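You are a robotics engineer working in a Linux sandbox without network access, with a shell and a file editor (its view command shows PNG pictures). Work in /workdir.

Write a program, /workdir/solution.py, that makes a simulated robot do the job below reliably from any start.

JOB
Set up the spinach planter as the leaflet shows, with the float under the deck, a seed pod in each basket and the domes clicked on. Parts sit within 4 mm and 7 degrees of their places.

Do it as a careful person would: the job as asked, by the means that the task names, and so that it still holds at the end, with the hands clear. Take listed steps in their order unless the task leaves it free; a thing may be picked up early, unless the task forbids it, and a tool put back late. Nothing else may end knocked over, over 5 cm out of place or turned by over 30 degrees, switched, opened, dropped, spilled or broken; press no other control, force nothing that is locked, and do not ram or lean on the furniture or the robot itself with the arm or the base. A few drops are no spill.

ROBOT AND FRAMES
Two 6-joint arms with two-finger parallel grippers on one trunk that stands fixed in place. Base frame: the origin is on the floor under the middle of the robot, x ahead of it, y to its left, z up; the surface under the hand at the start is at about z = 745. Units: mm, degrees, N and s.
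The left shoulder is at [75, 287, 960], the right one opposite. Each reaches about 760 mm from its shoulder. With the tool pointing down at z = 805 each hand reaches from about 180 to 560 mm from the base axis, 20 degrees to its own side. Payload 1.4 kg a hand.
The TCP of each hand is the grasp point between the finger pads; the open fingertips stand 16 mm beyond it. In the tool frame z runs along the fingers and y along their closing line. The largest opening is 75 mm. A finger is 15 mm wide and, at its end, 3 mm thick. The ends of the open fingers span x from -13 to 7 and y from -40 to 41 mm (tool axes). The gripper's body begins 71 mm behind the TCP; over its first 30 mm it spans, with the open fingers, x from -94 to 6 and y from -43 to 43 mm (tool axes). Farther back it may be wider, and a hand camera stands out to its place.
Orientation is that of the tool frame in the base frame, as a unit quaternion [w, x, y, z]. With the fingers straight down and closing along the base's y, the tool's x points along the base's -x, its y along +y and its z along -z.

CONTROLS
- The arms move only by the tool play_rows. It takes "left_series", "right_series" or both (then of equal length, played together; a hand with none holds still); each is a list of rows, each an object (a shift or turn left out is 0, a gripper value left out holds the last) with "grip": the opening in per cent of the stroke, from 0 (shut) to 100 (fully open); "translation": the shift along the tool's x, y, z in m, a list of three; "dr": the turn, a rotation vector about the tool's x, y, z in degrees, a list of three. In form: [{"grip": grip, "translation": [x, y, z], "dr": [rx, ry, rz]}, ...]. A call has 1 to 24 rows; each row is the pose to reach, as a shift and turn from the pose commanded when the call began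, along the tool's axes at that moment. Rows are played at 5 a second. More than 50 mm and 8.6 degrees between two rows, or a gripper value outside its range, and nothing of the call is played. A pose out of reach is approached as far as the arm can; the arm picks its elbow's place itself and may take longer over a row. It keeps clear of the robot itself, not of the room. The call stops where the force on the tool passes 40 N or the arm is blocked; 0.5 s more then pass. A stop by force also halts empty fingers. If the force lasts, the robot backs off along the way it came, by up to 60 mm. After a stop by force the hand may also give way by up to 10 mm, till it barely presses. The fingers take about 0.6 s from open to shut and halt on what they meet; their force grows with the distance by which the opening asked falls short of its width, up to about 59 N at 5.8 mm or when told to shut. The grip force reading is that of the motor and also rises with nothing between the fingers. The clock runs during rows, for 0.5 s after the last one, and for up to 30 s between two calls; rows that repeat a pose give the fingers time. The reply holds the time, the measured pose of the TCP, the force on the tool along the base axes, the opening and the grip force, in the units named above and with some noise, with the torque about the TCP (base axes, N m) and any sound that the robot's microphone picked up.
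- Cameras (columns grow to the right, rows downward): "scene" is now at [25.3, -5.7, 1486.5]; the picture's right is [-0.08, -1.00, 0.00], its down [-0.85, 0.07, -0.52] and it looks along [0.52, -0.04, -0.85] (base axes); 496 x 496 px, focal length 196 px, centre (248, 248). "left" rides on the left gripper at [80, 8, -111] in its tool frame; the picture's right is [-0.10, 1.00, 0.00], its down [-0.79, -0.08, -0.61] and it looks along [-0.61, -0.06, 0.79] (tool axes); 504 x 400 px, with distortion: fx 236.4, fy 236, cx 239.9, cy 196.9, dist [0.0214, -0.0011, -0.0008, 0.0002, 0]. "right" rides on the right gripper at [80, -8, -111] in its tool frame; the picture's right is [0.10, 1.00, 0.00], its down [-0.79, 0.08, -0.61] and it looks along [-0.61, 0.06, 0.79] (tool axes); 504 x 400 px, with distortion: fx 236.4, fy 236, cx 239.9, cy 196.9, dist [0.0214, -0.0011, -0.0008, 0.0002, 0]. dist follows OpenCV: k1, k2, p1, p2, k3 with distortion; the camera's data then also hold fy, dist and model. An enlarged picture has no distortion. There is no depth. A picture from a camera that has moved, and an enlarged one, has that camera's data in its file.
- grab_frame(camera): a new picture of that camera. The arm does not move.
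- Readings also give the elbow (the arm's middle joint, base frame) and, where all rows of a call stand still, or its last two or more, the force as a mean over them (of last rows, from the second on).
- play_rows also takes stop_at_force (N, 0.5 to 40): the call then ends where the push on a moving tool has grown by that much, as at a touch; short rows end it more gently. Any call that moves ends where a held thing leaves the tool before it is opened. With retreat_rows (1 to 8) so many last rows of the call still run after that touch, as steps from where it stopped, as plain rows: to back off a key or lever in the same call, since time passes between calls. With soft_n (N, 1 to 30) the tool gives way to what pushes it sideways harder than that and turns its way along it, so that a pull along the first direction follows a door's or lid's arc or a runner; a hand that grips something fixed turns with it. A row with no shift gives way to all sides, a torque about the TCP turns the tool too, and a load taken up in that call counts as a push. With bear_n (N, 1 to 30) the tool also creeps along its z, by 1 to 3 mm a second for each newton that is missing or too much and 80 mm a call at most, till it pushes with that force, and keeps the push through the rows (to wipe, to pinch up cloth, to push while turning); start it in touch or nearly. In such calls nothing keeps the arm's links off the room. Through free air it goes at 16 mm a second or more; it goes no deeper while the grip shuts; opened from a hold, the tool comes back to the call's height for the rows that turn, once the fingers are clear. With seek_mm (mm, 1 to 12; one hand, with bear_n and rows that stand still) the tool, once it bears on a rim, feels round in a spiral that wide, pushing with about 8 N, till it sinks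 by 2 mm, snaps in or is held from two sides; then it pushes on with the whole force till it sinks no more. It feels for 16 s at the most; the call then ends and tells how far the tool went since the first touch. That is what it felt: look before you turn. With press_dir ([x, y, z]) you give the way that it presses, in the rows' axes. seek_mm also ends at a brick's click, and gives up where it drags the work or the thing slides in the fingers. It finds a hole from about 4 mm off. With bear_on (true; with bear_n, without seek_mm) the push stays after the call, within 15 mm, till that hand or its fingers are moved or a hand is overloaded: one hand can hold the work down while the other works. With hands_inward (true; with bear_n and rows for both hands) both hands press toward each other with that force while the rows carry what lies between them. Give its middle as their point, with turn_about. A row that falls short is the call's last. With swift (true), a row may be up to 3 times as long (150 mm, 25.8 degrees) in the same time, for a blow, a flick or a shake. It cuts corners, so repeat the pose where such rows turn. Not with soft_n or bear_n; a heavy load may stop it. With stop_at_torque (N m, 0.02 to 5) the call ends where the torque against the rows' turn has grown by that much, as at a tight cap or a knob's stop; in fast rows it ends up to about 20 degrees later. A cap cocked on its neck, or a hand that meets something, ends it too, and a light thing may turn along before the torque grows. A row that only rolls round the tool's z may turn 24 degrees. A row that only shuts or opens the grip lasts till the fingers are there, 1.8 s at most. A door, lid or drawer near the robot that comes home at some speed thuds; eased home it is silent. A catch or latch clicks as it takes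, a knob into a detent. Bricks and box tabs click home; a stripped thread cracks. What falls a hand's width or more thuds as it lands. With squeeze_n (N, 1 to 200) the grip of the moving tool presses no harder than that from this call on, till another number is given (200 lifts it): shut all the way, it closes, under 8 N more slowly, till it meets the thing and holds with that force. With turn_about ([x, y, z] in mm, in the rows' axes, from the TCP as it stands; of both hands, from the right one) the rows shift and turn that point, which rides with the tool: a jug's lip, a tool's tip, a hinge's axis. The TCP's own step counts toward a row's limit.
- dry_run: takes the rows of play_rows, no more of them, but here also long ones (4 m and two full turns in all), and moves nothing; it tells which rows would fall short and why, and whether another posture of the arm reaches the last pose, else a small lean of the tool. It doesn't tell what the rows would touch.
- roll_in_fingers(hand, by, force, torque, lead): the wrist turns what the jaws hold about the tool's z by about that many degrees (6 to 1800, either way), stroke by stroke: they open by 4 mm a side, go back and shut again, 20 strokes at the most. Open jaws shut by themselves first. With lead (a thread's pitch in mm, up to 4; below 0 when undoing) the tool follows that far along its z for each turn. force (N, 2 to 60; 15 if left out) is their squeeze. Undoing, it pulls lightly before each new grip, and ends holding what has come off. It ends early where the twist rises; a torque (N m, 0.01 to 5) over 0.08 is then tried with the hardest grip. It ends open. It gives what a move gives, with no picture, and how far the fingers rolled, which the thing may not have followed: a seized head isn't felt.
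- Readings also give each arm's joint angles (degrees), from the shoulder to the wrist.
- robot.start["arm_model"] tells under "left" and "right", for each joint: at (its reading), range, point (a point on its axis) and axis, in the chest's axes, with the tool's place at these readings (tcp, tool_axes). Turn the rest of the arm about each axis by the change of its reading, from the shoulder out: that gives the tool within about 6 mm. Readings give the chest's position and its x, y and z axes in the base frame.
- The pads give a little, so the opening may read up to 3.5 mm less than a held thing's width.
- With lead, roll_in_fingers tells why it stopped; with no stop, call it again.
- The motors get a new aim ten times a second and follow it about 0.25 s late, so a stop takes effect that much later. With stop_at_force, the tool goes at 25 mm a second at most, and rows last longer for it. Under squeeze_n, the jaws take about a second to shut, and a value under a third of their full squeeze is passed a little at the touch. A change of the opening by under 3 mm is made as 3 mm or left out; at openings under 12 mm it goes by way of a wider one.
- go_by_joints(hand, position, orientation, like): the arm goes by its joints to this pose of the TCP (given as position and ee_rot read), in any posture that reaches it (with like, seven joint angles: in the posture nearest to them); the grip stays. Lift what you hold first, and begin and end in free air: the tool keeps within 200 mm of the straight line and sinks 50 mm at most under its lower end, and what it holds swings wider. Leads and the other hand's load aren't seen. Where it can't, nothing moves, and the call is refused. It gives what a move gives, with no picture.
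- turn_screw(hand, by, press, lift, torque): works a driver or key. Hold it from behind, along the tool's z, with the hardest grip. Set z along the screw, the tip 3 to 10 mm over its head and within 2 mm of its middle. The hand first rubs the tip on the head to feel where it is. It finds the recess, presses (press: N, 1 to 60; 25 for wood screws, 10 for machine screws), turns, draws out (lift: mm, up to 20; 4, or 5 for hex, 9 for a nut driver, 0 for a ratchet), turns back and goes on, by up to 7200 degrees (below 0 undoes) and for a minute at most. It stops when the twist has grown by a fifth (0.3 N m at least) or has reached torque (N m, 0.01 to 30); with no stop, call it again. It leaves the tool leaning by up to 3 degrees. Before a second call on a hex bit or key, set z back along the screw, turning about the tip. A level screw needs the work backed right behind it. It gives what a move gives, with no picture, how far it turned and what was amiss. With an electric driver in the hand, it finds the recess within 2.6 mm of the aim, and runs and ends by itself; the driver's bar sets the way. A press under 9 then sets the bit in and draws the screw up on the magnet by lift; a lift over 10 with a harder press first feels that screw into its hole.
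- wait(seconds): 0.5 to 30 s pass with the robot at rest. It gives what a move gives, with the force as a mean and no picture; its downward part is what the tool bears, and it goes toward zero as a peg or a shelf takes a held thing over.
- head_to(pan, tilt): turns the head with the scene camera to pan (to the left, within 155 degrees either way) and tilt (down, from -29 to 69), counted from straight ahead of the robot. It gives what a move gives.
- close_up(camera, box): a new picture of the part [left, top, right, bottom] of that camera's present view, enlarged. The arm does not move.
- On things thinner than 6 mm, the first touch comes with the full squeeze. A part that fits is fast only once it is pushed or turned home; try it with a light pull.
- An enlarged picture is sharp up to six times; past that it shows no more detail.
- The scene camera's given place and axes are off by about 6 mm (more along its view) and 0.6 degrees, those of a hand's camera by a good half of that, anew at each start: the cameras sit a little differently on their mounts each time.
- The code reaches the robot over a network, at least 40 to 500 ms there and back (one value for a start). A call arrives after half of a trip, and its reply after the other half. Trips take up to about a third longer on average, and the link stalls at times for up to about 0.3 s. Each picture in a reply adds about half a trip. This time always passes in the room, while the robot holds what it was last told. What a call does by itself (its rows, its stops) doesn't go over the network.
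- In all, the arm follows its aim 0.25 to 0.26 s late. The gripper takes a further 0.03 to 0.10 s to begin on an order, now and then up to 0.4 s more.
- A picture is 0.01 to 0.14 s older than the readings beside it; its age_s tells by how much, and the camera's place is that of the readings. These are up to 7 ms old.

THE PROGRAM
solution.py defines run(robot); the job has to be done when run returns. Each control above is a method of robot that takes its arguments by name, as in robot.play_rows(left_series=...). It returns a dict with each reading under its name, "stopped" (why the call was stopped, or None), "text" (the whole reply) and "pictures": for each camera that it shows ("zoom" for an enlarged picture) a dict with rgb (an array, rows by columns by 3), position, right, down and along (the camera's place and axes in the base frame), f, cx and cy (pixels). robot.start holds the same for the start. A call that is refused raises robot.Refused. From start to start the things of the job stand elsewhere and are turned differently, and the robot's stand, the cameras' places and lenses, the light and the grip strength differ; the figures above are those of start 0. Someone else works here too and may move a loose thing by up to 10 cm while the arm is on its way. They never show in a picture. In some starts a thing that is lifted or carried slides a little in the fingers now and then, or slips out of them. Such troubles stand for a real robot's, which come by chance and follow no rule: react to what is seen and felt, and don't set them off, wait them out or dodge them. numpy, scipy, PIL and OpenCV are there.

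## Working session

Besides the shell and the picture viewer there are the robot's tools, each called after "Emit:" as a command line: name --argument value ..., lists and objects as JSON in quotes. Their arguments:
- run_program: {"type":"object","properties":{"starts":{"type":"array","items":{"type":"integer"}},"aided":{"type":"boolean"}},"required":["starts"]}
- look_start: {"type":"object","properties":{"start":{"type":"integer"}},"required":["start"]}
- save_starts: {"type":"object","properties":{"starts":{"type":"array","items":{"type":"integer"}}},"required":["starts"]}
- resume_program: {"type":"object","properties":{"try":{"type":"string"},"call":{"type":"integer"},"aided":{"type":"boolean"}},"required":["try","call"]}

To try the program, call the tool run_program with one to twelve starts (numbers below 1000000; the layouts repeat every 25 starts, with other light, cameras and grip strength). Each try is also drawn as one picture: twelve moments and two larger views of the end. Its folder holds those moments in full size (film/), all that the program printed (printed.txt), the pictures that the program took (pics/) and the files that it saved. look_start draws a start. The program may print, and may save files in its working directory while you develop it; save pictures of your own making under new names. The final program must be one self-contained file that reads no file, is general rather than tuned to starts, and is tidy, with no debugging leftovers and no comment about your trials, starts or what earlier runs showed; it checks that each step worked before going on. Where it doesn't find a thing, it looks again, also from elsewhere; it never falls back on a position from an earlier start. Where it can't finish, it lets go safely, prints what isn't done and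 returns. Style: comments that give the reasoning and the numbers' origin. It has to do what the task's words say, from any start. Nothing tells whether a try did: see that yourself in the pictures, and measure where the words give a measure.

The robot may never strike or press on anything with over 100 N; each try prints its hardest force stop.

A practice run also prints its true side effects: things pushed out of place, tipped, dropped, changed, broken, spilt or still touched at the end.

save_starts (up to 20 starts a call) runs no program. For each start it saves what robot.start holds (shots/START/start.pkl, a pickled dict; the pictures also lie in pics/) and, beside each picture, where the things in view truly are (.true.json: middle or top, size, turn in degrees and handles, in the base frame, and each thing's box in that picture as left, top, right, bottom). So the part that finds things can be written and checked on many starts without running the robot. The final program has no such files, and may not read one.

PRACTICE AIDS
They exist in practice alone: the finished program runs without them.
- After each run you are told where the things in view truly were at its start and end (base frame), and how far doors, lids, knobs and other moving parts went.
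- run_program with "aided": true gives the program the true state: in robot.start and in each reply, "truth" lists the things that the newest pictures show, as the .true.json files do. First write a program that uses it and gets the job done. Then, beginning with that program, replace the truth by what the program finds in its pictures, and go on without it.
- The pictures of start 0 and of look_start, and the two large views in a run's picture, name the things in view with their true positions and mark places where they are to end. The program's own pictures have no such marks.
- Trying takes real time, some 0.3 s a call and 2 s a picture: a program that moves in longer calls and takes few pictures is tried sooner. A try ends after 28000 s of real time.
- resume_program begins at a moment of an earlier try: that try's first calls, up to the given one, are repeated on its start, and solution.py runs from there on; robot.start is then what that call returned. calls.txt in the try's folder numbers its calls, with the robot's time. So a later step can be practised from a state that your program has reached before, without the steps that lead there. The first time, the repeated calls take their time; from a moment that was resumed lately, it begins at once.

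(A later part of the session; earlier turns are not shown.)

```bash
cd /workdir && cat src/30_shapes.py src/40_arm.py
```

```text
# ---------------------------------------------------------------------------
# The parts. Sizes were measured in enlarged pictures. Each part's frame has its origin in the
# middle of its underside and z up as it ends; the long parts run along y, the float's end at -y.
# ---------------------------------------------------------------------------
BENCH_Z, BOARD_Z = 745.0, 757.0  # the bench, and the 12 mm board on which the kit is laid out
BOARD_HALF = vec(160, 380)
TANK_HEIGHT, SOCKET_Y, FLOAT_Y = 70.0, 164.5, -115.0
HOLES_Y = (107.0, 51.0, -5.0, -61.0)
DECK_THICKNESS = 16.0
PAD = vec(-2, 0, 8)  # the middle of the fingertips' faces in the tool frame, 9 mm from their ends

# A way to hold a part: the tool's pose in the part's frame, the width between the fingers, and
# how much worse it is than the best way.
Grasp = namedtuple("Grasp", "pose width cost")


def grasp_at(point, R, width, cost, pad=PAD):
    return Grasp(pose(point - R @ pad, R), width, cost)


def facing(rows, eye):
    """Which edge samples have their outward side turned to the eye."""
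    return ((eye - rows[:, :3]) * rows[:, 6:9]).sum(1) > 0


def cone(profile, y=0.0):
    return Solid(np.vstack([circle((0, y, z), r, ANY, n=12)[:, :3] for r, z in profile]))


def grid_of_balls(xs, ys, zs, radius):
    return np.array([(x, y, z, radius) for x in xs for y in ys for z in zs], float)


class Tank:
    name, middle = "tank", vec(0, 0, 35)
    solids = [box((-42, 42), (-152, 152), (0, 69.5))] + [cone([(12, 0), (12, 69.5)], y) for y in (-SOCKET_Y, SOCKET_Y)]
    walls = solids[1:] + [box(xs, ys, (0, 69.5)) for s in (-1, 1) for xs, ys in
                          (((s * 30, s * 42), (-152, 152)), ((-42, 42), (s * 142, s * 152)))]

    def outline(self, eye):
        rows = [rectangle(42, 152, TANK_HEIGHT, WHITE), rectangle(30, 142, TANK_HEIGHT, WHITE, -1)]
        for s in (-1, 1):
            rim = circle((0, s * SOCKET_Y, TANK_HEIGHT), 12.5, WHITE, n=20)
            rows += [rim[abs(rim[:, 1]) > 156], circle((0, s * SOCKET_Y, TANK_HEIGHT), 8.5, WHITE, -1, n=16)]
            if s * eye[0] > 52:
                rows.append(line((s * 42, -148, 0), (s * 42, 148, 0), -Z, WHITE, 10))
        return np.vstack(rows)


class Deck:
    name, mass, squeeze, middle, spins, rolls = "deck", 0.10, 200, vec(0, 0, 8), (0,), (0, -8, 8)
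    solids = [box((-28.5, 28.5), (-141, 141), (0, 15.5))]
    balls = grid_of_balls((-20.5, 0, 20.5), np.linspace(-133, 133, 22), (8,), 8)
    # The fingertips take only the upper half, so that the lower half can go into the tank.
    grasps = [grasp_at(vec(0, y, 16), tool_axes(yaw, lean), 57, abs(lean) / 30 + abs(y) / 20)
              for yaw in (-90, 90) for lean in range(-35, 41, 5) for y in (0, -25, 25)]

    def outline(self, eye):
        top = rectangle(28.5, 141, DECK_THICKNESS, GREEN)
        rows = [top[~facing(top, eye)]]
        for s in (-1, 1):
            if s * eye[0] > 28.5:
                rows.append(line((s * 28.5, -139, 0), (s * 28.5, 139, 0), -Z, GREEN, 8))
            if s * eye[1] > 141:
                rows.append(line((-26, s * 141, 0), (26, s * 141, 0), -Z, GREEN, 4))
        # A hole's far wall is green too, but darker: so brightness counts as well there.
        rows += [circle((0, y, DECK_THICKNESS), 17.5, GREEN / 2 + 0.6, -1) for y in HOLES_Y]
        return np.vstack(rows + [circle((0, FLOAT_Y, DECK_THICKNESS), 6.5, GREEN / 2 + 0.6, -1, n=12)])


class Bar:
    name, mass, squeeze, middle, spins = "light bar", 0.15, 200, vec(0, 0, 29), (0, 180)
    rolls = (0, -8, 8, -14, 14, -20, 20)  # far off, the hand has to lean; the bar then rolls flat against the pads
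    solids = [box((-24, 24), (-180, 180), (20, 38))] + [cone([(12, 0), (12, 20)], y) for y in (-SOCKET_Y, SOCKET_Y)]
    balls = np.vstack([grid_of_balls((-15, 0, 15), np.linspace(-171, 171, 26), (29,), 9),
                       grid_of_balls((0,), (-SOCKET_Y, SOCKET_Y), (12,), 12)])
    grasps = [grasp_at(vec(0, y, 26), tool_axes(90, lean), 48, abs(lean) / 30 + abs(y) / 20)
              for lean in range(-35, 41, 5) for y in (0, -25, 25)]

    def outline(self, eye):
        """The green stripe, and the silhouette of the body: a box with its edges rounded by 4 mm."""
        rows = [rectangle(3, 140, 38, GREEN, trim=1)] if eye[2] > 60 else []
        half, eye = vec(20, 176, 5), eye - self.middle
        for along, (i, j) in enumerate(((1, 2), (2, 0), (0, 1))):
            for a, b in ((-1, -1), (-1, 1), (1, -1), (1, 1)):
                if (a * eye[i] > half[i] + 4) != (b * eye[j] > half[j] + 4):
                    at = (a * np.eye(3)[i] + b * np.eye(3)[j]) * half
                    end = half * np.eye(3)[along]
                    out = unit(np.cross(end, at - eye))
                    out *= np.sign(out @ (at / half))
                    at = at + 4 * out + self.middle
                    rows.append(line(at - end, at + end, out, WHITE, 8 if along == 1 else 4))
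        return np.vstack(rows)


class Holder:
    """The wooden block in which the posts come."""
    name, middle, holes = "holder", vec(0, 0, 20), (pose((0, -37, 0)), pose((0, 37, 0)))
    solids = [box((-20, 20), (-65, 65), (0, 39.5))]

    def outline(self, eye):
        top = rectangle(20, 65, 40, ANY)
        foot = top[facing(top, eye)]
        foot[:, 2], foot[:, 6:9] = 0, -Z
        return np.vstack([top, foot])


class Lathe:
    """A round part: a profile of (radius, height) from the bottom up, and the tone of each stretch.

    hulls are profiles of convex pieces that enclose it. holds lists where on its axis the fingers
    may take it, as (height, width, cost). rings are circles on an end face, seen from that end only.
    """
    mass, spins, rolls = 0.0, range(0, 360, 15), (0,)

    def __init__(self, name, profile, tones, hulls, holds, centre, squeeze, rings=()):
        self.name, self.rings, self.squeeze, self.middle = name, rings, squeeze, centre * Z
        self.r, self.z = np.array(profile, float).T
        self.tones = np.broadcast_to(tones, (len(profile) - 1, 3))
        self.height, self.radius = self.z[-1], self.r.max()
        self.solids = [cone(hull) for hull in hulls]
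        levels = np.union1d(self.z, np.arange(0, self.height, 5))
        self.skin = np.vstack([circle((0, 0, z), np.interp(z, self.z, self.r), ANY, n=24)[:, :3] for z in levels])
        self.balls = np.vstack([self.ring_of_balls(z) for z in np.linspace(4, self.height - 4, int(self.height / 7))])
        self.grasps = [grasp_at(height * Z, tool_axes(0, lean), width, cost + (pad - 8) / 3, PAD + (pad - 8) * Z)
                       for height, width, cost in holds for lean in range(-180, 180, 10) for pad in (8, 11)]
        self.circles = [np.vstack([circle((0, 0, z), r, self.tones[min(i, len(self.tones) - 1)],
                                          n=max(12, int(2.4 * r))) for i, (r, z) in enumerate(profile)])]

    def ring_of_balls(self, z):
        r = np.interp(z, self.z, self.r)
        centres = circle((0, 0, z), r - 6, ANY, n=8)[:, :3] if r > 9 else [z * Z]
        return np.column_stack([centres, np.full(len(centres), 6 if r > 9 else r)])

    def outline(self, eye):
        """The silhouette: of the profile's circles and of the lines where the sight grazes its cones."""
        rows, far, towards = list(self.circles), max(np.hypot(eye[0], eye[1]), 1e-6), np.arctan2(eye[1], eye[0])
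        for r0, z0, r1, z1, tone in zip(self.r, self.z, self.r[1:], self.z[1:], self.tones):
            slope = (r1 - r0) / max(z1 - z0, 1e-6)
            c = (r0 + slope * (eye[2] - z0)) / far
            if z1 - z0 > 3 and abs(c) < 1:
                for a in (towards - np.arccos(c), towards + np.arccos(c)):
                    out = vec(np.cos(a), np.sin(a), 0)
                    rows.append(line(r0 * out + z0 * Z, r1 * out + z1 * Z, out, tone, max(2.5, (z1 - z0) / 24)))
        rows = np.vstack(rows)
        across = np.cross(rows[:, :3] - eye, rows[:, 3:6])
        across *= 0.25 / np.maximum(np.linalg.norm(across, axis=1, keepdims=True), 1e-9)
        ahead, behind = self.covers(eye, rows[:, :3] + across), self.covers(eye, rows[:, :3] - across)
        rows[:, 6:9] = np.where(ahead[:, None], -across, across) * 4
        rows = [rows[ahead != behind]]
        for z, radius, tone, side, up in self.rings:
            if (eye[2] - z) * up > 0.4 * far:
                rows.append(circle((0, 0, z), radius, tone, side, n=max(8, int(1.6 * radius)), weight=0.7))
        return np.vstack(rows)

    def covers(self, eye, points):
        """Which of the sight lines through these points pass through the part."""
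        d = points - eye
        d[:, 2] = np.where(abs(d[:, 2]) < 1e-3, 1e-3, d[:, 2])
        rate = d[:, :2] / d[:, 2:]
        foot = eye[:2] - rate * eye[2]
        slope = np.diff(self.r) / np.maximum(np.diff(self.z), 1e-6)
        r0 = self.r[:-1] - slope * self.z[:-1]
        # Along a sight line, (distance from the axis)^2 - radius^2 is a parabola in the height.
        a = (rate ** 2).sum(1, keepdims=True) - slope ** 2
        b = (rate * foot).sum(1, keepdims=True) - slope * r0
        c = (foot ** 2).sum(1, keepdims=True) - r0 ** 2
        lowest = np.clip(-b / np.where(abs(a) < 1e-12, 1e-12, a), self.z[:-1], self.z[1:])
        return np.any([(a * z + 2 * b) * z + c < 0 for z in (lowest, self.z[:-1], self.z[1:])], axis=(0, 2))


class Group:
    """Shapes that are fixed to each other, each with its pose in the group's frame."""

    def __init__(self, members):
        self.members = members
        self.pieces = [placed(shape, T) for shape, T in members]
        self.solids = sum(self.pieces, [])

    def outline(self, eye):
        out = []
        for i, (shape, T) in enumerate(self.members):
            rows = shape.outline(apply(inv(T), eye)).copy()
            rows[:, :3] = apply(T, rows[:, :3])
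            rows[:, 3:6], rows[:, 6:9] = rows[:, 3:6] @ T[:3, :3].T, rows[:, 6:9] @ T[:3, :3].T
            for solid in sum(self.pieces[:i] + self.pieces[i + 1:], []):
                rows = rows[~solid.hides(eye, rows[:, :3])]
            out.append(rows)
        return np.vstack(out)


def placed(shape, T):
    return [solid.at(T) for solid in shape.solids]


class Thing:
    def __init__(self, shape, T):
        self.shape, self.pose, self.solids, self.middle = shape, T, placed(shape, T), apply(T, shape.middle)

    @property
    def points(self):
        return np.vstack([solid.points for solid in self.solids])


TANK, DECK, BAR, HOLDER = Tank(), Deck(), Bar(), Holder()
BASKET = Lathe("basket", [(11.8, 0), (16.5, 37.4), (22, 37.5), (22, 46), (18.5, 46.1), (18.5, 53.5), (17, 55)], DARK,
               hulls=[[(11.8, 0), (16.5, 37.5)], [(22, 37.5), (22, 46), (18.5, 55)]],
               holds=[(43, 44, 0)], centre=36, squeeze=30, rings=[(55, 15.5, vec(0.6, 0.6, 0.6), -1, 1)])
POD = Lathe("pod", [(8.3, 0), (9.2, 3), (13, 39), (13, 60), (12, 62)], DARK,
            hulls=[[(9, 0), (13, 39), (13, 62)]], holds=[(54, 26, 0), (44, 26, 2), (28, 24, 4)], centre=35, squeeze=20,
            rings=[(60.5, 2, vec(0.5, 0.5, 0), 1, 1)])
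DOME = Lathe("dome", [(21.7, 0), (21.7, 17), (20, 23.5), (15.5, 29.5), (7, 33.5)], PALE,
             hulls=[[(22.5, 0), (22.5, 18), (17, 29), (7, 34)]], holds=[(12, 45, 0), (15, 45, 1), (8, 45, 2)],
             centre=16, squeeze=40, rings=[(0, 20.3, PALE, -1, -1), (0, 22.5, PALE, 1, -1)])
FLOAT = Lathe("float", [(12, 0), (15, 3), (15, 22), (12, 25), (4.5, 25.1), (4.5, 88), (2.5, 94)],
              [WHITE] * 4 + [RED] * 2, hulls=[[(15, 0), (15, 25)], [(4.5, 25), (4.5, 94)]],
              holds=[(76, 9, 0), (13, 30, 2)], centre=22, squeeze=30)
POST = Lathe("post", [(7, 0), (7, 200)], ANY, hulls=[[(7, 0), (7, 200)]],
             holds=[(115, 14, 0), (145, 14, 1), (180, 14, 2)], centre=100, squeeze=200)

# ---------------------------------------------------------------------------
# The hand, in the tool frame, as measured in side views. A finger is a triangle that tapers
# from 102 x 25 mm at the body to 11 x 3 mm at its end.
# ---------------------------------------------------------------------------
FINGER_Z = (-62, -50, -40, -22, -10, 17)
FINGER_BACK, FINGER_THICKNESS = (-96, -80, -61, -41, -30, -5), (25, 21, 18, 12, 8, 3)


def finger_balls():
    balls, z = [], 15.0
    while z > -66:
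        back, half = np.interp(z, FINGER_Z, FINGER_BACK), np.interp(z, FINGER_Z, FINGER_THICKNESS) / 2
        r = max(half, 2.0)
        balls += [(x, r, z, r) for x in np.linspace(back + r, 6 - r, int((6 - back) / max(1.8 * r, 5)) + 1)]
        z -= max(1.5 * r, 4.5)
    return np.array(balls)


FINGER = finger_balls()
PALM = np.vstack([grid_of_balls((-82, -57, -31, -7), (-33, -11, 11, 33), (-80,), 16),  # the fingers' rails
                  grid_of_balls((-44,), (0,), (-115, -140, -165), 33), [(-88, 0, -102, 17)],  # the motors
                  grid_of_balls(range(0, 75, 12), (0,), (-122,), 12), [(88, 0, -120, 21)]])  # camera and stalk
HAND_BACK = [box((-104, -8), (-36, 36), (-200, -100)), box((-8, 108), (-24, 24), (-142, -100))]


@lru_cache
def hand_balls(opening):
    finger = FINGER + (0, opening / 2, 0, 0)
    return np.vstack([finger, finger * (1, -1, 1, 1), PALM])


def hand_solids(opening):
    """The fingers and the palm, a little too large, for what they hide."""
    fingers = [Solid([(x, s * (opening / 2 + y), z + 1) for z, back, thick in zip(FINGER_Z, FINGER_BACK, FINGER_THICKNESS)
                      for x in (back - 1, 7.5) for y in (-1.2, thick + 1.5)]) for s in (-1, 1)]
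    return fingers + [box((-96, 9), (-65, 65), (-100, -60))]


def balls_at(T, balls):
    return np.column_stack([apply(T, balls[:, :3]), balls[:, 3]])


# ---------------------------------------------------------------------------
# One arm: where its hand truly is, and how to bring it somewhere
# ---------------------------------------------------------------------------
FRICTION = vec(0.30, 0.65, 0.50, 0.38, 0.45, 0.42)  # degrees by which each joint stops short of its aim
BACKLASH = 0.15  # degrees by which the arm trails the base motor; gravity takes up the other joints' play
LEAD = FRICTION + vec(BACKLASH, 0, 0, 0, 0, 0)
STIFFNESS = np.radians(vec(80, 80, 80, 10, 10, 10))  # N m per degree between aim and angle, from force readings
# Rough link masses (frame, centre, kg); they only give the shape of the sag, whose size is fitted.
MASSES = ((1, (0, 0, 132), 1.47), (2, (-50, 0, 125), 1.0), (3, (0, 0, 40), 0.47), (4, (0, 0, 20), 0.4),
          (5, (5, 0, 70), 0.7))
# The errors that are fitted at each start, as (usual value, spread): six joint offsets, the base's
# shift and tilt, the camera's shift and tilt on its mount, and the give of joints 2 to 5 per N m.
ERRORS = np.array([(0, 0.8), (0.6, 0.6), (0, 0.6), (0, 3), (0, 2), (0, 3),
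                   (0, 15), (0, 12), (3, 5), (0, 0.3), (-0.7, 0.3), (0, 0.6),
                   (0, 4), (0, 4), (0, 4), (0, 0.35), (0, 0.35), (0, 0.35),
                   (0.03, 0.015), (0.005, 0.015), (0.3, 0.15), (0.5, 0.3)])
UNMODELLED = np.diag(vec(0.4, 0.4, 0.4, 0.05, 0.05, 0.05) ** 2)  # what that model leaves, mm and degrees
# The links as rows of balls: (frame, from, to, radius).
LINKS = ((1, (0, 0, 150), (0, 0, 264), 50), (2, (-60, 0, 30), (-60, 0, 245), 42), (3, (0, 0, 37), (0, 0, 74), 40))


class Trouble(Exception):
    """A step did not work; the message says what was seen or felt."""


def jacobian(hand, q):
    """Tool shift (mm) and turn (rad) per radian of each joint, and gravity's torque on each (N m)."""
    frames = links(hand, q)
    axes = np.array([f[:3, k] for f, k in zip(frames, (2, 1, 1, 1, 0, 2))])
    origins = np.array([f[:3, 3] for f in frames[:6]])
    torque = np.zeros(6)
    for k, centre, mass in MASSES:
        arm = apply(frames[k], centre) - origins[:k + 1]
        torque[:k + 1] += 9.81e-3 * mass * (axes[:k + 1, 1] * arm[:, 0] - axes[:k + 1, 0] * arm[:, 1])
    return np.vstack([np.cross(axes, frames[6][:3, 3] - origins).T, axes.T]), torque


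def take(robot, camera, whole, points, margin):
    """A camera's whole picture, or an enlarged one of the part that shows these points."""
    if points is None:
        return View(robot.grab_frame(camera=camera)["pictures"][camera])
    pixels = np.clip(whole.project(points), 0, whole.size)
    low, high = pixels.min(0) - margin, pixels.max(0) + margin
    size = whole.size * np.clip(((high - low) / whole.size).max(), 1 / 6, 0.98)  # sharp up to six times
    low = np.clip((low + high - size) / 2, 0, whole.size - size)
    reply = robot.close_up(camera=camera, box=[int(v) for v in np.r_[low, low + size]])
    return View(reply["pictures"]["zoom"])


class Arm:
    def __init__(self, robot, hand):
        self.robot, self.hand = robot, hand
        self.whole = View(robot.start["pictures"][hand])
        self.mount = inv(tool_of(robot.start, hand)) @ self.whole.given
        self.errors, self.covariance = ERRORS[:, 0].copy(), np.diag(ERRORS[:, 1] ** 2)
        self.sightings = []
        self.held = None                                    # a Thing, with its pose in the tool frame
        self.q = inverse(hand, tool_of(robot.start, hand))  # the motors' angles, as read
        self.aim, self.aim_known = self.q.copy(), True      # and as last commanded
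        self.load = np.zeros(6)                             # the share of the aim that bears a force
        self.base_angle = self.q[0]                         # the arm's side of the base joint's play
        self.read(robot.start)

    # -- the true pose ------------------------------------------------------
    def footing(self, errors):
        base = pose(BASE[self.hand])
        return nudged(base, errors[6:12]) @ inv(base)

    @staticmethod
    def sag(errors, torque):
        return np.r_[0, errors[18:22], 0] * torque + vec(0, 0, 0, 0.09, 0.09, 0) * np.tanh(torque / 0.05)

    def model(self, q, errors=None, torque=None):
        e = self.errors if errors is None else errors
        torque = jacobian(self.hand, q)[1] if torque is None else torque
        return self.footing(e) @ forward(self.hand, q + e[:6] + self.sag(e, torque))

    def camera(self, q, errors=None, torque=None):
        e = self.errors if errors is None else errors
        return self.model(q, e, torque) @ nudged(self.mount, e[12:18])

    @property
    def angles(self):
        return np.r_[self.base_angle, self.q[1:]]

    @property
    def tool(self):
        return self.model(self.angles)

    def roughly(self, T):
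        """The joint angles for one tool pose or many, but for the sag of about half a degree."""
        return inverse(self.hand, inv(self.footing(self.errors)) @ T) - self.errors[:6]

    def solve(self, T):
        """The joint angles that truly bring the tool to T."""
        q = self.roughly(T)
        if slack(q) < 0:
            raise Trouble(f"the {self.hand} hand cannot reach {T[:3, 3].round()}")
        return q - self.sag(self.errors, jacobian(self.hand, q)[1])

    def read(self, reply):
        self.reply, self.opening = reply, reply[self.hand + "_gripper_width"]
        self.moved_to(tool_of(reply, self.hand))

    def moved_to(self, T):
        q = inverse(self.hand, T)
        self.q = self.q if np.isnan(q).any() else q
        self.base_angle = float(np.clip(self.base_angle, self.q[0] - BACKLASH, self.q[0] + BACKLASH))

    def frames(self, q):
        return self.footing(self.errors) @ np.array(links(self.hand, q + self.errors[:6]))

    def link_balls(self, q):
        frames = self.frames(q)
        return np.vstack([balls_at(frames[k], np.linspace((*a, r), (*b, r), 5)) for k, a, b, r in LINKS])

    def balls(self, q, opening, loaded=True):
        """The room that the arm, its hand and what it holds take up at these joint angles."""
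        tool = self.frames(q)[6]
        held = [balls_at(tool @ self.held.pose, self.held.shape.balls)] if loaded and self.held else []
        return np.vstack([self.link_balls(q), balls_at(tool, hand_balls(round(opening)))] + held)

    def solids(self):
        """The same as solids, for the other arm to avoid."""
        frames, hand = self.frames(self.angles), hand_solids(self.opening) + HAND_BACK
        solids = [box((a[0] - r, a[0] + r), (-r, r), (a[2] - r, b[2] + r)).at(frames[k]) for k, a, b, r in LINKS]
        return solids + [solid.at(frames[6]) for solid in hand + (self.held.solids if self.held else [])]

    # -- the hand camera and the calibration --------------------------------
    def look(self, points=None, margin=25):
        """A picture from the hand camera; enlarged round the given base-frame points, if any."""
        self.whole.pose = self.camera(self.angles)
        view = take(self.robot, self.hand, self.whole, points, margin)
        self.moved_to(view.given @ inv(self.mount))
        view.pose, view.angles = self.camera(self.angles), self.angles
        view.fingers = [s.at(self.tool) for s in hand_solids(self.opening)]
        return view

    def learn(self, view, fit, truth):
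        """Refit the arm's errors, given that a thing that stands at `truth` appeared at fit.pose."""
        weight = fit.seen @ np.linalg.inv(np.eye(6) + UNMODELLED @ fit.seen)
        self.sightings.append((view.angles, view.pose, fit.pose, truth, weight))
        for _ in range(2):
            H = np.diag(ERRORS[:, 1] ** -2.0)
            g = H @ (ERRORS[:, 0] - self.errors)
            for q, assumed, seen, true, weight in self.sightings:
                J, expected = self.sensitivity(q, assumed, true)
                miss = gap(expected, seen)
                weight = weight / (1 + miss @ weight @ miss / 400 * (len(self.sightings) > 4))
                H, g = H + J.T @ weight @ J, g + J.T @ weight @ miss
            self.covariance = np.linalg.inv(H)
            self.errors = self.errors + self.covariance @ g

    def sensitivity(self, q, assumed, true):
        """How a thing's apparent pose changes with each error, and that apparent pose."""
        torque = jacobian(self.hand, q)[1]
        appears = [assumed @ inv(self.camera(q, self.errors + d, torque)) @ true
                   for d in np.vstack([np.zeros(len(ERRORS)), 0.01 * np.eye(len(ERRORS))])]
        return np.column_stack([gap(appears[0], T) for T in appears[1:]]) / 0.01, appears[0]

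    def doubt(self, q, T):
        """The covariance of the apparent pose of a thing at T, seen from joint angles q."""
        J = self.sensitivity(q, self.camera(q), T)[0]
        return J @ self.covariance @ J.T + UNMODELLED

    # -- moving -------------------------------------------------------------
    def play(self, aims, grip=None, **options):
        """Play joint aims as rows, five a second; a step that is too long for one row gets several."""
        rows = [self.aim]
        for q in aims:
            step = gap(forward(self.hand, rows[-1]), forward(self.hand, q))
            rows += list(np.linspace(rows[-1], q, 2 + int(max(norm(step[:3]) / 47, norm(step[3:]) / 8)))[1:])
        for first in range(1, len(rows), 24):
            start, series, motor = inv(forward(self.hand, self.aim)), [], self.q[0]
            for self.aim in rows[first:first + 24]:
                D = start @ forward(self.hand, self.aim)
                series.append({"translation": (D[:3, 3] / 1000).tolist(), "dr": rotvec(D).tolist()})
                if grip is not None:
                    series[-1]["grip"] = float(np.clip(grip / 0.75, 0, 100))
                motor = np.clip(motor, self.aim[0] - FRICTION[0], self.aim[0] + FRICTION[0])
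                self.base_angle = np.clip(self.base_angle, motor - BACKLASH, motor + BACKLASH)
            self.read(self.robot.play_rows(**{self.hand + "_series": series}, **options))
            if self.reply["stopped"]:
                self.aim, self.aim_known, self.load = self.q.copy(), False, np.zeros(6)
                raise Trouble(f"the {self.hand} arm was stopped: {self.reply['stopped']}")

    def take_aim(self):
        """Rows count from the commanded pose, which a stop leaves unknown; an absolute move sets it anew."""
        T = forward(self.hand, self.q)
        x, y, z, w = Rotation.from_matrix(T[:3, :3]).as_quat().tolist()
        self.aim, self.aim_known, self.load = self.q.copy(), True, np.zeros(6)
        self.read(self.robot.go_by_joints(hand=self.hand, position=T[:3, 3].tolist(), orientation=[w, x, y, z],
                                          like=self.reply[self.hand + "_joint angles"]))

    def leverage(self, q, point):
        """The shift (mm) and turn (degrees) of a point in the tool frame, per degree of each joint."""
        J = jacobian(self.hand, q)[0]
        return np.vstack([np.radians(J[:3] + np.cross(J[3:].T, forward(self.hand, q)[:3, :3] @ point).T), J[3:]])

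    def bearing(self, q, push):
        """What the soft joints' aim needs on top, to carry the load and to push down with `push` N."""
        point, weight = (apply(self.held.pose, self.held.shape.middle), 9.81 * self.held.shape.mass) if self.held else (PAD, 0)
        return np.degrees(self.leverage(q, point)[2]) / 1000 * (weight - push) / STIFFNESS

    def follow(self, path, grip=None, push=0.0, rest=1, extra=0.0):
        """Bring the joints along a path, each aimed ahead of its motion by what friction costs it."""
        aims, at, way = [], self.angles, np.clip((self.aim - self.load - self.angles) / LEAD, -1, 1)
        for q, force in zip(path, np.broadcast_to(push, len(path))):
            moving = abs(q - at) > 0.1
            way, at = np.where(moving, np.sign(q - at), way), np.where(moving, q, at)
            self.load = self.bearing(q, force)
            aims.append(at + way * (LEAD + extra * moving) + self.load)
        self.play(aims + aims[-1:] * rest, grip)

    def paced(self, corners, speed):
        """Rows along straight lines in joint space, easing in and out; speed in mm a row."""
        corners = np.array(corners)
        fine = np.vstack([np.linspace(a, b, 2 + int(abs(b - a).max() / 8)) for a, b in zip(corners, corners[1:])])
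        tools = np.array([forward(self.hand, q)[:3, 3] for q in fine])
        # A row may turn by 8.6 degrees and shift by 50 mm, so a degree counts as 6 mm.
        steps = np.maximum(np.linalg.norm(np.diff(tools, axis=0), axis=1), 6 * abs(np.diff(fine, axis=0)).max(1))
        length = np.r_[0, np.cumsum(steps)]
        n = int(length[-1] / speed) + 2
        rate = np.minimum(1.0, np.minimum(np.arange(n) + 1, n - np.arange(n)) / 2)
        at = np.cumsum(rate) / rate.sum() * length[-1]
        return list(np.column_stack([np.interp(at, length, fine[:, j]) for j in range(6)]))

    def straight(self, A, B, speed):
        """The joint path that takes the tool straight from A to B, slowing down at the end."""
        step = gap(A, B)
        n = int(max(norm(step[:3]), 3 * norm(step[3:])) / speed) + 1
        return [self.solve(nudged(A, step * s)) for s in np.r_[np.arange(1, n), n - 0.4, n] / n]

    def glide(self, *poses, speed=12.0, **options):
        poses = (self.tool,) + poses
        self.follow(sum((self.straight(A, B, speed) for A, B in zip(poses, poses[1:])), []), **options)

    def settle(self, T, point, tolerance, tries=6):
        """Nudge joints till a point of the tool frame is where T has it, within six tolerances.

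        A joint sticks till it jumps by a quarter of a degree, and lands to 0.17 degrees. So as few
        as will do are moved, and one that has stuck is aimed farther ahead the next time.
        """
        extra = np.zeros(6)
        for _ in range(tries):
            miss = gap(self.tool @ pose(point), T @ pose(point)) / tolerance
            if norm(miss) < 1:
                return
            J, options, before = self.leverage(self.q, point) / tolerance[:, None], [], self.angles
            for joints in (list(c) for n in range(1, 7) for c in combinations(range(6), n)):
                step = np.zeros(6)
                step[joints] = np.linalg.solve(J[:, joints].T @ J[:, joints] + 0.05 * np.eye(len(joints)), J[:, joints].T @ miss)
                step = np.sign(step) * np.maximum(abs(step), 0.25)
                options.append((norm(miss - J @ step) ** 2 + (0.17 * norm(J[:, joints])) ** 2, step))
            step = min(options, key=lambda option: option[0])[1]
            self.follow([before + step], rest=0, extra=extra)
            extra = np.where((step != 0) & (abs(self.angles - before) < 0.08), extra + 0.15, 0.0)
            note("settle", miss * tolerance, step, self.angles - before)  # dev

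    def grip(self, opening, **options):
        """Move the fingers. The aims go back to where the joints are, or these would creep meanwhile."""
        self.load = self.bearing(self.q, 0)
        self.play([self.q + self.load] * 2, opening, **options)
```

```bash
cd /workdir && cat src/50_scene.py src/60_plan.py
```

```text
# ---------------------------------------------------------------------------
# Finding things in pictures
# ---------------------------------------------------------------------------
WORK_LOW, WORK_HIGH = vec(130, -760), vec(800, 760)  # the part of the bench that the hands can reach


def corners(low, high):
    return box(*zip(low, high)).points


def level(T, z):
    return pose((T[0, 3], T[1, 3], z), turn(Z * heading(T[:3, 0])))


def disc(diameter):
    return cv2.getStructuringElement(cv2.MORPH_ELLIPSE, (2 * int(diameter / 2) + 1,) * 2)


def top_view(view, T, low, high, mm):
    """The picture as if seen square on to the x-y plane of T; rows run along x, columns along y."""
    x, y = np.meshgrid(np.arange(low[0], high[0], mm), np.arange(low[1], high[1], mm), indexing="ij")
    return view.colours(view.project(apply(T, np.stack([x, y, 0 * x], -1))))


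def find_long_part(view, shape, height, foot, yaws):
    """The best fit of a long, level part anywhere on the bench, by the edges of its top face."""
    mm = 2.0
    image = logs(top_view(view, pose((foot + height) * Z), WORK_LOW, WORK_HIGH, mm))
    rows = shape.outline(vec(0, 0, 2000))
    rows = rows[abs(rows[:, 2] - height) < 6]
    layers = []
    for tone in np.unique(rows[:, 9:12], axis=0):
        layer = cv2.GaussianBlur(image @ tone.astype(np.float32), (0, 0), 1.0)
        layers.append((rows[(rows[:, 9:12] == tone).all(1)], np.tanh(np.maximum(layer - np.median(layer), 0) / 0.6)))
    found = []
    for yaw in yaws:
        R, score = turn(Z * yaw), 0
        half = (abs(rows[:, :3] @ R.T).max(0)[:2] / mm).astype(int) + 4
        for some, layer in layers:
            mask = np.zeros(2 * half + 1, np.float32)
            for side in (-1, 1):
                at = np.round((some[:, :3] - side * 3.2 * some[:, 6:9]) @ R.T / mm).astype(int)[:, :2] + half
                np.add.at(mask, tuple(at.T), side / len(rows))
            score = score + cv2.matchTemplate(layer.astype(np.float32), mask, cv2.TM_CCORR)
        best = np.unravel_index(score.argmax(), score.shape)
        found.append((score.max(), pose(np.r_[WORK_LOW + (best + half) * mm, foot], R)))
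    found.sort(key=lambda f: -f[0])
    fits = [Fit(view, shape, T, spread((20, 20, 8), (0.6, 0.6, 4))) for _, T in found[:3]]
    return max(fits, key=lambda f: f.count)


def find_holder(view, tank):
    """The best fit of the holder with its two posts, anywhere on the board."""
    kit, found = Group([(HOLDER, np.eye(4))] + [(POST, T) for T in HOLDER.holes]), []
    shifts = np.array([(x, y, 0) for x in range(-200, 200, 3) for y in range(-51, 51, 3)], float)
    for y in range(-400, 401, 100):
        T = tank @ pose((90, y, 0))
        score = scan(view, kit, T, shifts)
        found.append(Fit(view, kit, shifted(T, shifts[score.argmax()]), spread((5, 5, 1), (0.3, 0.3, 2))))
    return max(found, key=lambda f: f.count)


class Board:
    """The board under the tank, whose edges show as thin dark lines, and the bench round it."""

    def __init__(self, views, tank):
        low, high, across, along = vec(-200, -520), vec(250, 520), 0, 0
        for view in views:
            grey = logs(top_view(view, tank, low, high, 1.0)).mean(-1)
            dark = cv2.GaussianBlur(grey, (0, 0), 3.0) - grey
            across = np.maximum(across, np.median(dark[150:430], 0))
            along = np.maximum(along, np.percentile(np.diff(grey[:, 160:880], axis=0), 25, axis=1))
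        width = int(2 * BOARD_HALF[1])
        y = low[1] + (across[:-width] + across[width:]).argmax() + BOARD_HALF[1]
        # The front edge is the last step up from the shaded front face before the tank's own.
        x = low[0] + 100 + along[100:150].argmax() + BOARD_HALF[0]
        self.pose = tank @ pose((x, y, 0))
        self.solids = [box((0, 2000), (-2000, 2000), (0, BENCH_Z)),
                       box(*zip(-BOARD_HALF, BOARD_HALF), (-20, 0)).at(self.pose)]

    def inside(self, points):
        """How far points lie within the board's outline."""
        return (BOARD_HALF - abs(apply(inv(self.pose), points)[..., :2])).min(-1)

    def rests(self, shape, R, view, pixel):
        """The poses of a part with axes R and its middle at a pixel: on the board, on the bench, or
        tipped over the edge between. The edge is known to about 4 mm. Each comes with its tilt's doubt."""
        high, low = (standing(shape, R, view, pixel, z) for z in (BOARD_Z, BENCH_Z))
        skin = apply(low, shape.skin)
        foot, middle = skin[skin[:, 2] < BENCH_Z + 4], apply(standing(shape, R, view, pixel, BENCH_Z + 5), shape.middle)
        poses = [(high, 1.0)] * bool(self.inside(apply(high, shape.middle)) > -4)
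        poses += [(low, 1.0)] * bool(self.inside(skin[skin[:, 2] < BOARD_Z]).max() < 4)
        local = apply(inv(self.pose), middle)[:2]
        k = (BOARD_HALF - abs(local)).argmin()
        outward = self.pose[:3, k] * np.sign(local[k])
        span = np.ptp(foot @ outward)
        if span > 30 and -span / 2 - 4 < self.inside(middle) < 4:
            tip = turn(np.cross(Z, outward) * np.degrees(np.arcsin((BOARD_Z - BENCH_Z) / (0.88 * span))))
            poses.append((standing(shape, tip @ R, view, pixel, BENCH_Z), 4.0))
        return poses or [(low, 3.0)]


def standing(shape, R, view, pixel, ground):
    """The pose of a round part with axes R that touches the ground and has its middle at a pixel."""
    height = -((shape.skin - shape.middle) @ R[2]).min()
    return pose(view.on_plane(pixel, ground + height) - R @ shape.middle, R)


# How each round part can come to rest: the angles of its axis from the vertical.
POSTURES = {BASKET: (0, 180, 75), POD: (0, 180, 84), DOME: (0, 180), FLOAT: (0, 99), POST: (90,)}


class Search:
    """The loose round parts that a view shows on the wood.

    Each pixel's colour, compared with the wood round it, speaks for or against each kind of part.
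    Silhouettes in every posture are matched to that; the best are then fitted to the edges.
    """

    def __init__(self, view, board, known):
        self.view, self.board = view, board
        pixels = np.stack(np.meshgrid(np.arange(view.size[0]), np.arange(view.size[1])), -1)
        self.ground = view.on_plane(pixels, BOARD_Z)
        down = view.ray(pixels)[..., 2] < -0.2
        self.mm = view.scale(view.on_plane(view.size * (0.5, 0.4), BOARD_Z + 20))  # pixels per mm
        covered = cv2.dilate(view.silhouette(known + view.fingers), disc(5 * self.mm)) > 0
        rgb = logs(view.smooth)
        features = np.stack([rgb[..., 1], rgb[..., 0] - rgb[..., 1], rgb[..., 1] - rgb[..., 2]], -1)
        wood = down & ~covered & (features[..., 1] > 0.18) & (features[..., 2] > 0.08)
        usual = np.median(features[wood], 0) if wood.any() else vec(4.7, 0.35, 0.4)
        off = features - usual
        wood &= (abs(off[..., 1]) < 0.17) & ((off[..., 0] > -0.2) | (off[..., 2] > -0.1))
        weight = wood.astype(np.float32) + 1e-3
        blur = (int(70 * self.mm) | 1,) * 2
        local = cv2.blur(np.float32(off * wood[..., None]), blur) / cv2.blur(weight, blur)[..., None]
        bright, red, yellow = np.moveaxis(off - local, -1, 0)
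        # Against the wood, in log units: pods and baskets are 0.3 to 0.9 darker and 0.25 less yellow
        # (shadows keep their yellow), domes and white are 0.25 less red, the float's rod 0.7 more.
        dark = np.minimum((-yellow - 0.09) / 0.08, (-bright - 0.12) / 0.15)
        pale = np.minimum((-red - 0.13) / 0.06, (bright + 0.35) / 0.15)
        rod, white = (red - 0.25) / 0.12, np.minimum(pale, bright / 0.1 + 0.5)
        # The evidence for each of a shape's solids; blobs in the last one start the search.
        self.evidence = {BASKET: [dark, dark], POD: [np.minimum(dark, (red + 0.26) / 0.05)], DOME: [pale], POST: [pale],
                         FLOAT: [np.maximum(white, -0.4), rod]}
        self.evidence = {shape: np.float32(np.clip(e, -1, 1)) for shape, e in self.evidence.items()}
        self.other = ~wood & ~covered & down
        # The bench ends 60 mm before the board, and the floor beyond it is dark too.
        self.open = np.ones_like(covered)
        self.close(covered | ~down | (self.ground[..., 0] < board.pose[0, 3] - BOARD_HALF[0] - 50))

    def close(self, pixels):
        """Leave out pixels that are hidden or explained; they count a little against any part."""
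        self.open &= ~pixels
        for layers in self.evidence.values():
            layers[:, pixels] = -0.2

    def all(self, shapes=(FLOAT, BASKET, POD, DOME)):
        """Every part in view as (shape, pose, quality), the plainest first."""
        found = []
        for kinds, size in (((FLOAT,), 3), ((BASKET, POD), 15), ((DOME,), 24), ((POST,), 8)):
            if kinds[0] in shapes:
                seeds = cv2.blur(self.evidence[kinds[0]][-1], (int(size * self.mm) | 1,) * 2)
                seeds *= ((self.ground[..., :2] > WORK_LOW) & (self.ground[..., :2] < WORK_HIGH)).all(-1)
                for _ in range(14):
                    _, top, _, seed = cv2.minMaxLoc(seeds * self.open)
                    if top < 0.45:
                        break
                    best = self.explain(kinds, vec(*seed))
                    cv2.circle(seeds, seed, int(20 * self.mm), 0, -1)
                    if best and best[2] > 0.5:
                        found.append(best)
                        self.close(cv2.dilate(self.view.silhouette(placed(*best[:2])), disc(3 * self.mm)) > 0)
        return found

    def explain(self, shapes, seed):
        """The shape, pose and quality that best account for the blob at this pixel."""
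        matches = []
        for shape in shapes:
            for tilt in POSTURES[shape]:
                yaws = range(0, 360, 12 if shape.height < 90 else 6) if tilt % 180 else (0,)
                tried = [self.match(shape, turn(Z * yaw) @ turn(Y * tilt), seed) for yaw in yaws]
                tried.sort(key=lambda m: -m[0])
                matches += tried[:1] + [m for m in tried if m[2][:, 2] @ tried[0][2][:, 2] < 0][:1]
        most = max(m[0] for m in matches)
        fits = [self.refine(shape, *rest) for gain, shape, R, pixel in matches if gain > max(0.55 * most, 0)
                for rest in self.board.rests(shape, R, self.view, pixel)]
        return max(fits, key=lambda f: f[2], default=None)

    def match(self, shape, R, seed):
        """How much evidence a silhouette can cover near the seed, and the pixel of its middle then."""
        T = standing(shape, R, self.view, seed, (BOARD_Z + BENCH_Z) / 2)
        pixels = self.view.project(apply(T, shape.skin[::5]))
        corner = np.floor(pixels.min(0)) - 3
        size = np.minimum(np.ceil(pixels.max(0)) + 4 - corner, 400)
        masks = np.float32(self.masks(shape, T, size, corner))
        reach = int(min(0.75 * shape.height * self.view.scale(apply(T, shape.middle)), 150))
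        gain = sum(cv2.matchTemplate(self.cut(evidence, corner - reach, size + 2 * reach), mask, cv2.TM_CCORR)
                   for evidence, mask in zip(self.evidence[shape], masks))
        # The silhouette has to cover the seed.
        covers = self.cut(masks.sum(0)[::-1, ::-1], corner + size - 1 - seed - reach, gain.shape[::-1], 0.0)
        _, top, _, at = cv2.minMaxLoc(np.where(covers > 0, gain, -1e9))
        return top, shape, R, seed + at - reach

    def masks(self, shape, T, *window):
        """The pixels of each of a shape's solids; the last one counts where they overlap."""
        masks = [self.view.silhouette([solid], *window) for solid in placed(shape, T)]
        return [mask > masks[-1] for mask in masks[:-1]] + [masks[-1] > 0]

    def cut(self, image, corner, size, outside=-0.2):
        """A window of an image; what lies outside the picture counts a little against."""
        move = np.float32([[1, 0, -corner[0]], [0, 1, -corner[1]]])
        return cv2.warpAffine(image, move, tuple(int(v) for v in size), flags=cv2.INTER_NEAREST, borderValue=outside)

    def refine(self, shape, T, tilt):
        """Fit the edges, with the part resting on the ground; the quality is 1 for a perfect match."""
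        view, pivot = self.view, pose(apply(T, shape.middle), turn(Z * heading(T[:3, 2])))
        fit = Fit(view, shape, T, spread_about(pivot, T, (8, 8, 1 + tilt / 3), (tilt, tilt, 12)), reaches=(6, 4, 3, 2))
        T = fit.pose
        masks = self.masks(shape, T)
        mask = np.uint8(sum(masks))
        rim = (cv2.dilate(mask, disc(8 * self.mm)) > cv2.dilate(mask, disc(2 * self.mm))) & self.open
        inside = (mask > 0) & self.open
        if inside.sum() < 0.5 * mask.sum() or not rim.any() or not view.within(view.project(apply(T, shape.middle)), 12 * self.mm + 4):
            return shape, T, 0.0
        layers = self.evidence[shape]
        agreement = (sum(e[m & inside].sum() for e, m in zip(layers, masks)) / inside.sum() + 1) / 2
        agreement -= (layers[:, rim].max(0) > 0).mean()
        usual = 0.04 * (T[2, 2] > 0.9) - 0.005 * min(fit.surprise, 20)  # most parts stand upright
        return shape, T, float(fit.support + agreement) / 2 + usual

    def clutter(self):
        """Solids for what is wider than any part, such as the leaflet; they are left out of the search."""
        other = cv2.morphologyEx(np.uint8(self.other & self.open), cv2.MORPH_CLOSE, disc(7 * self.mm))
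        wide = cv2.dilate(cv2.erode(other, disc(78 * self.mm)), disc(110 * self.mm)) & other
        count, labels = cv2.connectedComponents(wide)
        solids = []
        for patch in (labels == i for i in range(1, count)):
            points = np.minimum(self.ground[patch][:, :2], WORK_HIGH + 400)
            outline = cv2.approxPolyDP(cv2.convexHull(np.float32(points)), 4, True)[:, 0]
            if patch.sum() > (60 * self.mm) ** 2 and len(outline) > 2 and np.median(self.evidence[BASKET][0][patch]) < 0:
                # A patch that stretches far away from the camera is something upright.
                top = 350 if np.ptp(points[:, 0]) > 260 else 40
                solids.append(Solid([(x, y, BENCH_Z + z) for x, y in outline for z in (0, top)]))
                self.close(patch)
        return solids


class Head:
    """The scene camera. It stays put, and the tank fixes its true pose."""

    def __init__(self, robot):
        self.robot, self.correction = robot, np.eye(4)
        robot.head_to(pan=0, tilt=58)
        robot.wait(seconds=0.5)
        self.whole = View(robot.grab_frame(camera="scene")["pictures"]["scene"])

    def look(self, points, margin=4):
        view = take(self.robot, "scene", self.whole, points, margin)
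        view.pose = self.correction @ view.given
        return view

    def anchor(self, seen, truth):
        self.correction = truth @ inv(seen) @ self.correction
        self.whole.pose = self.correction @ self.whole.given


# ---------------------------------------------------------------------------
# Choosing grasps and routes
# ---------------------------------------------------------------------------
STANDOFF = 70.0  # from this far back the hand camera sees a part past the fingers
PARK = {hand: vec(85 * SIDE[hand], -12, 100, 80, 0, 0) for hand in HANDS}  # out of the scene camera's sight
TRUNK = [box((-150, 90), (-90, 90), (0, 1600))] + [cone([(60, 0), (60, 990)]).at(pose(BASE[h] * (1, 1, 0))) for h in HANDS]

# A place in the planter: its pose in the tank's frame, the height above it at which the part
# begins to go in, by how much it may then be off sideways, and from how high it may be let go.
Seat = namedtuple("Seat", "shape pose entry play drops")
Stance = namedtuple("Stance", "cost tool opening")
NOWHERE = Stance(np.inf, None, None)


def strain(q):
    """A cost for postures near the end of a joint's range or with a nearly straight elbow."""
    free = slack(q)
    return np.where(free < 2, np.inf, np.maximum(10 - free, 0) / 5 + np.maximum(40 - np.nan_to_num(q[..., 2]), 0) / 20)


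@lru_cache
def grasps_of(shape):
    """The grasps at which only the pads touch the part, on the way in as well."""
    room = Room(shape.solids)
    return [g for g in shape.grasps if all(room.gaps(balls_at(backed(g.pose, back), hand_balls(g.width + more))).min() > 0.5
                                           for back, more in ((0, 3), (15, 10), (35, 10)))]


class Stances:
    """Where an arm can have its tool to hold a part at pose T: by grasp, and by the part's symmetries.

    Reach is worked out for all at once and gives a lower bound of the cost; room only when asked.
    `ways` lists (height above T, play of each open finger, cost), the best first.
    """

    def __init__(self, arm, shape, T, grasps, room, rise, ways, rolls=(0,)):
        self.arm, self.grasps, self.room, self.ways, self.known = arm, grasps, room, ways, {}
        turns = list(product(shape.spins, rolls))
        poses = np.array([pose(shape.middle, turn(Z * spin) @ turn(Y * roll)) @ pose(-shape.middle) for spin, roll in turns])
        self.tools = tools = T @ poses @ np.array([g.pose for g in grasps])[:, None]
        q = arm.roughly(np.array([tools, backed(tools, STANDOFF), shifted(tools, rise * Z)]))
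        lean, tilt = np.arccos(np.clip(-tools[..., 2, 2], -1, 1)), abs(tools[..., 2, 1])
        way = np.nan_to_num(abs(q[1] - arm.q).max(-1))
        self.bounds = strain(q).max(0) + 1.5 * lean + 3 * tilt + way / 150 + [abs(roll) / 4 for _, roll in turns]

    def best(self, i):
        if i not in self.known:
            best = NOWHERE
            for k in np.argsort(self.bounds[i]):
                if self.bounds[i, k] >= best.cost:
                    break
                for height, play, cost in self.ways:
                    tool, opening = shifted(self.tools[i, k], height * Z), min(round(self.grasps[i].width + 2 * play), 75)
                    cost += self.bounds[i, k]
                    if cost < best.cost:
                        best = min(best, Stance(cost + self.crowding(tool, opening, self.grasps[i].width), tool, opening),
                                   key=lambda stance: stance.cost)
            self.known[i] = best
        return self.known[i]

    def crowding(self, tool, opening, width):
        """A cost for what comes near the hand, open or shut, and near its way there."""
        balls = [self.arm.balls(self.arm.roughly(tool), opening, False), balls_at(tool, hand_balls(round(width)))]
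        gaps = self.room.gaps(np.vstack(balls))
        if gaps.min() < 1.5:
            return np.inf
        way = self.room.gaps(np.vstack([balls_at(backed(tool, back), hand_balls(opening)) for back in (15, 35, STANDOFF)]))
        gaps = np.minimum(gaps, way - 1)
        return np.inf if gaps.min() < 1.5 else float((np.maximum(9 - gaps, 0) ** 2).sum() / 20)


def picking(arm, thing, grasps, room):
    rise = 50 if thing.shape is POST else 20
    return Stances(arm, thing.shape, thing.pose, grasps, room, rise, ((0, 10, 0), (0, 7, 0.7), (0, 4.5, 2)), thing.shape.rolls)


def placing(arm, seat, T, grasps, room):
    ways = [(drop, play, drop / 5 + cost) for drop in seat.drops for play, cost in ((8, 0), (4, 1))]
    return Stances(arm, seat.shape, T, grasps, room, seat.entry + 15, ways)


def best_grasp(pick, place, limit=np.inf):
    """The cheapest grasp that suits both ends, as (cost, index), if there is one under the limit."""
    own = np.array([g.cost for g in pick.grasps])
    bounds, best = own + pick.bounds.min(1) + place.bounds.min(1), (limit, None)
    for i in np.argsort(bounds):
        if bounds[i] >= best[0]:
            break
        cost = own[i] + place.best(i).cost
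        if cost + pick.bounds[i].min() < best[0] and cost + pick.best(i).cost < best[0]:
            best = (cost + pick.best(i).cost, i)
    return best


def apart(a, b):
    """The distance between two sets of balls."""
    return float((cdist(a[:, :3], b[:, :3]) - a[:, 3:] - b[:, 3]).min())


def second_grasps(first, place):
    """How the other hand can take a part from grasp `first` and seat it: (cost, grasp), the best first."""
    giver = np.vstack([balls_at(backed(first.pose, back), hand_balls(round(first.width + more)))
                       for back, more in ((0, 0), (0, 14), (25, 14))])
    own, found = np.array([g.cost for g in place.grasps]), []
    for i in np.argsort(own + place.bounds.min(1))[:40]:
        grasp = place.grasps[i]
        for spin in range(0, 360, 15) if np.isfinite(place.best(i).cost) else ():
            T = pose(R=turn(Z * spin)) @ grasp.pose
            free = min(apart(giver, balls_at(backed(T, back), hand_balls(grasp.width + more)))
                       for back, more in ((0, 0), (0, 18), (25, 18)))
            if free > 3:
                found.append((own[i] + place.best(i).cost + max(12 - free, 0) / 2, grasp._replace(pose=T)))
    return sorted(found, key=lambda f: f[0])


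def meeting(giver, taker, grasps, room, spot):
    """The tool poses near a spot at which one hand can take what the other holds, by one of these grasps."""
    axes = np.array([turn(Z * yaw) @ turn(Y * -lean) @ tool_axes(roll) for yaw, lean, roll in
                     product(range(-120, 121, 15), range(30, 121, 15), range(-180, 180, 20))])
    offsets = np.array(list(product((-60, 0), (-60, 0, 60), (0, 50))))
    gives = np.tile(np.eye(4), (len(offsets), len(axes), 1, 1))
    gives[..., :3, :3], gives[..., :3, 3] = axes, spot + offsets[:, None]
    costs = strain(giver.roughly(np.array([gives, backed(gives, 50)]))).max(0) + np.linalg.norm(offsets, axis=1)[:, None] / 60
    gives, costs, best = gives[np.isfinite(costs)], costs[np.isfinite(costs)], (np.inf,)
    costs = costs + abs(giver.roughly(gives)[:, 3:]).max(1) / 60
    for own, grasp in grasps[:12]:
        takes = gives @ giver.held.pose @ grasp.pose
        q = taker.roughly(np.array([takes, backed(takes, STANDOFF)]))
        total = own + costs + strain(q).max(0) + np.nan_to_num(abs(q[0, :, 3:]).max(1)) / 60
        for k in np.argsort(total)[:60]:
            if total[k] >= best[0]:
                break
            a, b = giver.balls(giver.roughly(gives[k]), 75), taker.balls(q[0, k], 75)
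            if room.gaps(np.vstack([a, b])).min() > 25 and apart(giver.link_balls(giver.roughly(gives[k])), b) > 20 \
                    and apart(taker.link_balls(q[0, k]), a) > 20:
                best = total[k], gives[k], grasp
    if len(best) == 1:
        raise Trouble(f"no place for the hands to pass the {giver.held.shape.name}")
    return best[1:]


def route(arm, goal, opening, room, margin):
    """Corners in joint space from where the arm is to `goal`, `margin` mm clear of the room if it can.

    Straight is tried first, then ways with either end raised and drawn in, then random detours.
    """
    def gap_at(q):
        return room.gaps(arm.balls(q, opening)).min()

    def raised(q):
        T = forward(arm.hand, q)
        inward = unit((BASE[arm.hand] - T[:3, 3]) * (1, 1, 0))
        moves = ((30, 0), (70, 15), (120, 40), (180, 90), (20, 90), (80, 170), (220, 170))
        found = inverse(arm.hand, np.array([shifted(T, up * Z + back * inward) for up, back in moves]))
        return [q] + [np.clip(f, LOWEST + 3, HIGHEST - 3) for f in found if not np.isnan(f).any()]

    def clear(corners, margin):
        path = arm.paced(corners, 15)
        need = np.minimum(ends[0] + 2 * np.arange(len(path)), ends[1] + 2 * np.arange(len(path))[::-1]) - 2
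        order = np.argsort(np.arange(len(path)) % 5, kind="stable")  # coarse first, to fail early
        return all(gap_at(path[i]) >= min(need[i], margin) for i in order)

    start, random = arm.angles, np.random.default_rng(0)
    ends = gap_at(start), gap_at(goal)
    ways = [[start, a, b, goal] for a in raised(start) for b in raised(goal)]
    ways.sort(key=lambda way: abs(np.diff(way, axis=0)).sum(0) @ vec(3, 3, 2, 1, 1, 0.3))
    for k in random.integers(len(ways), size=150):
        _, a, b, _ = ways[k]
        via = (a + b) / 2 + random.normal((0, -10, 5, 0, 0, 0), (10, 12, 15, 20, 20, 20))
        ways.append([start, a, np.clip(via, LOWEST + 5, HIGHEST - 5), b, goal])
    for share, way in product((1, 0.5), ways):
        if clear(way, share * margin):
            return way
    raise Trouble(f"no clear route for the {arm.hand} arm")
```

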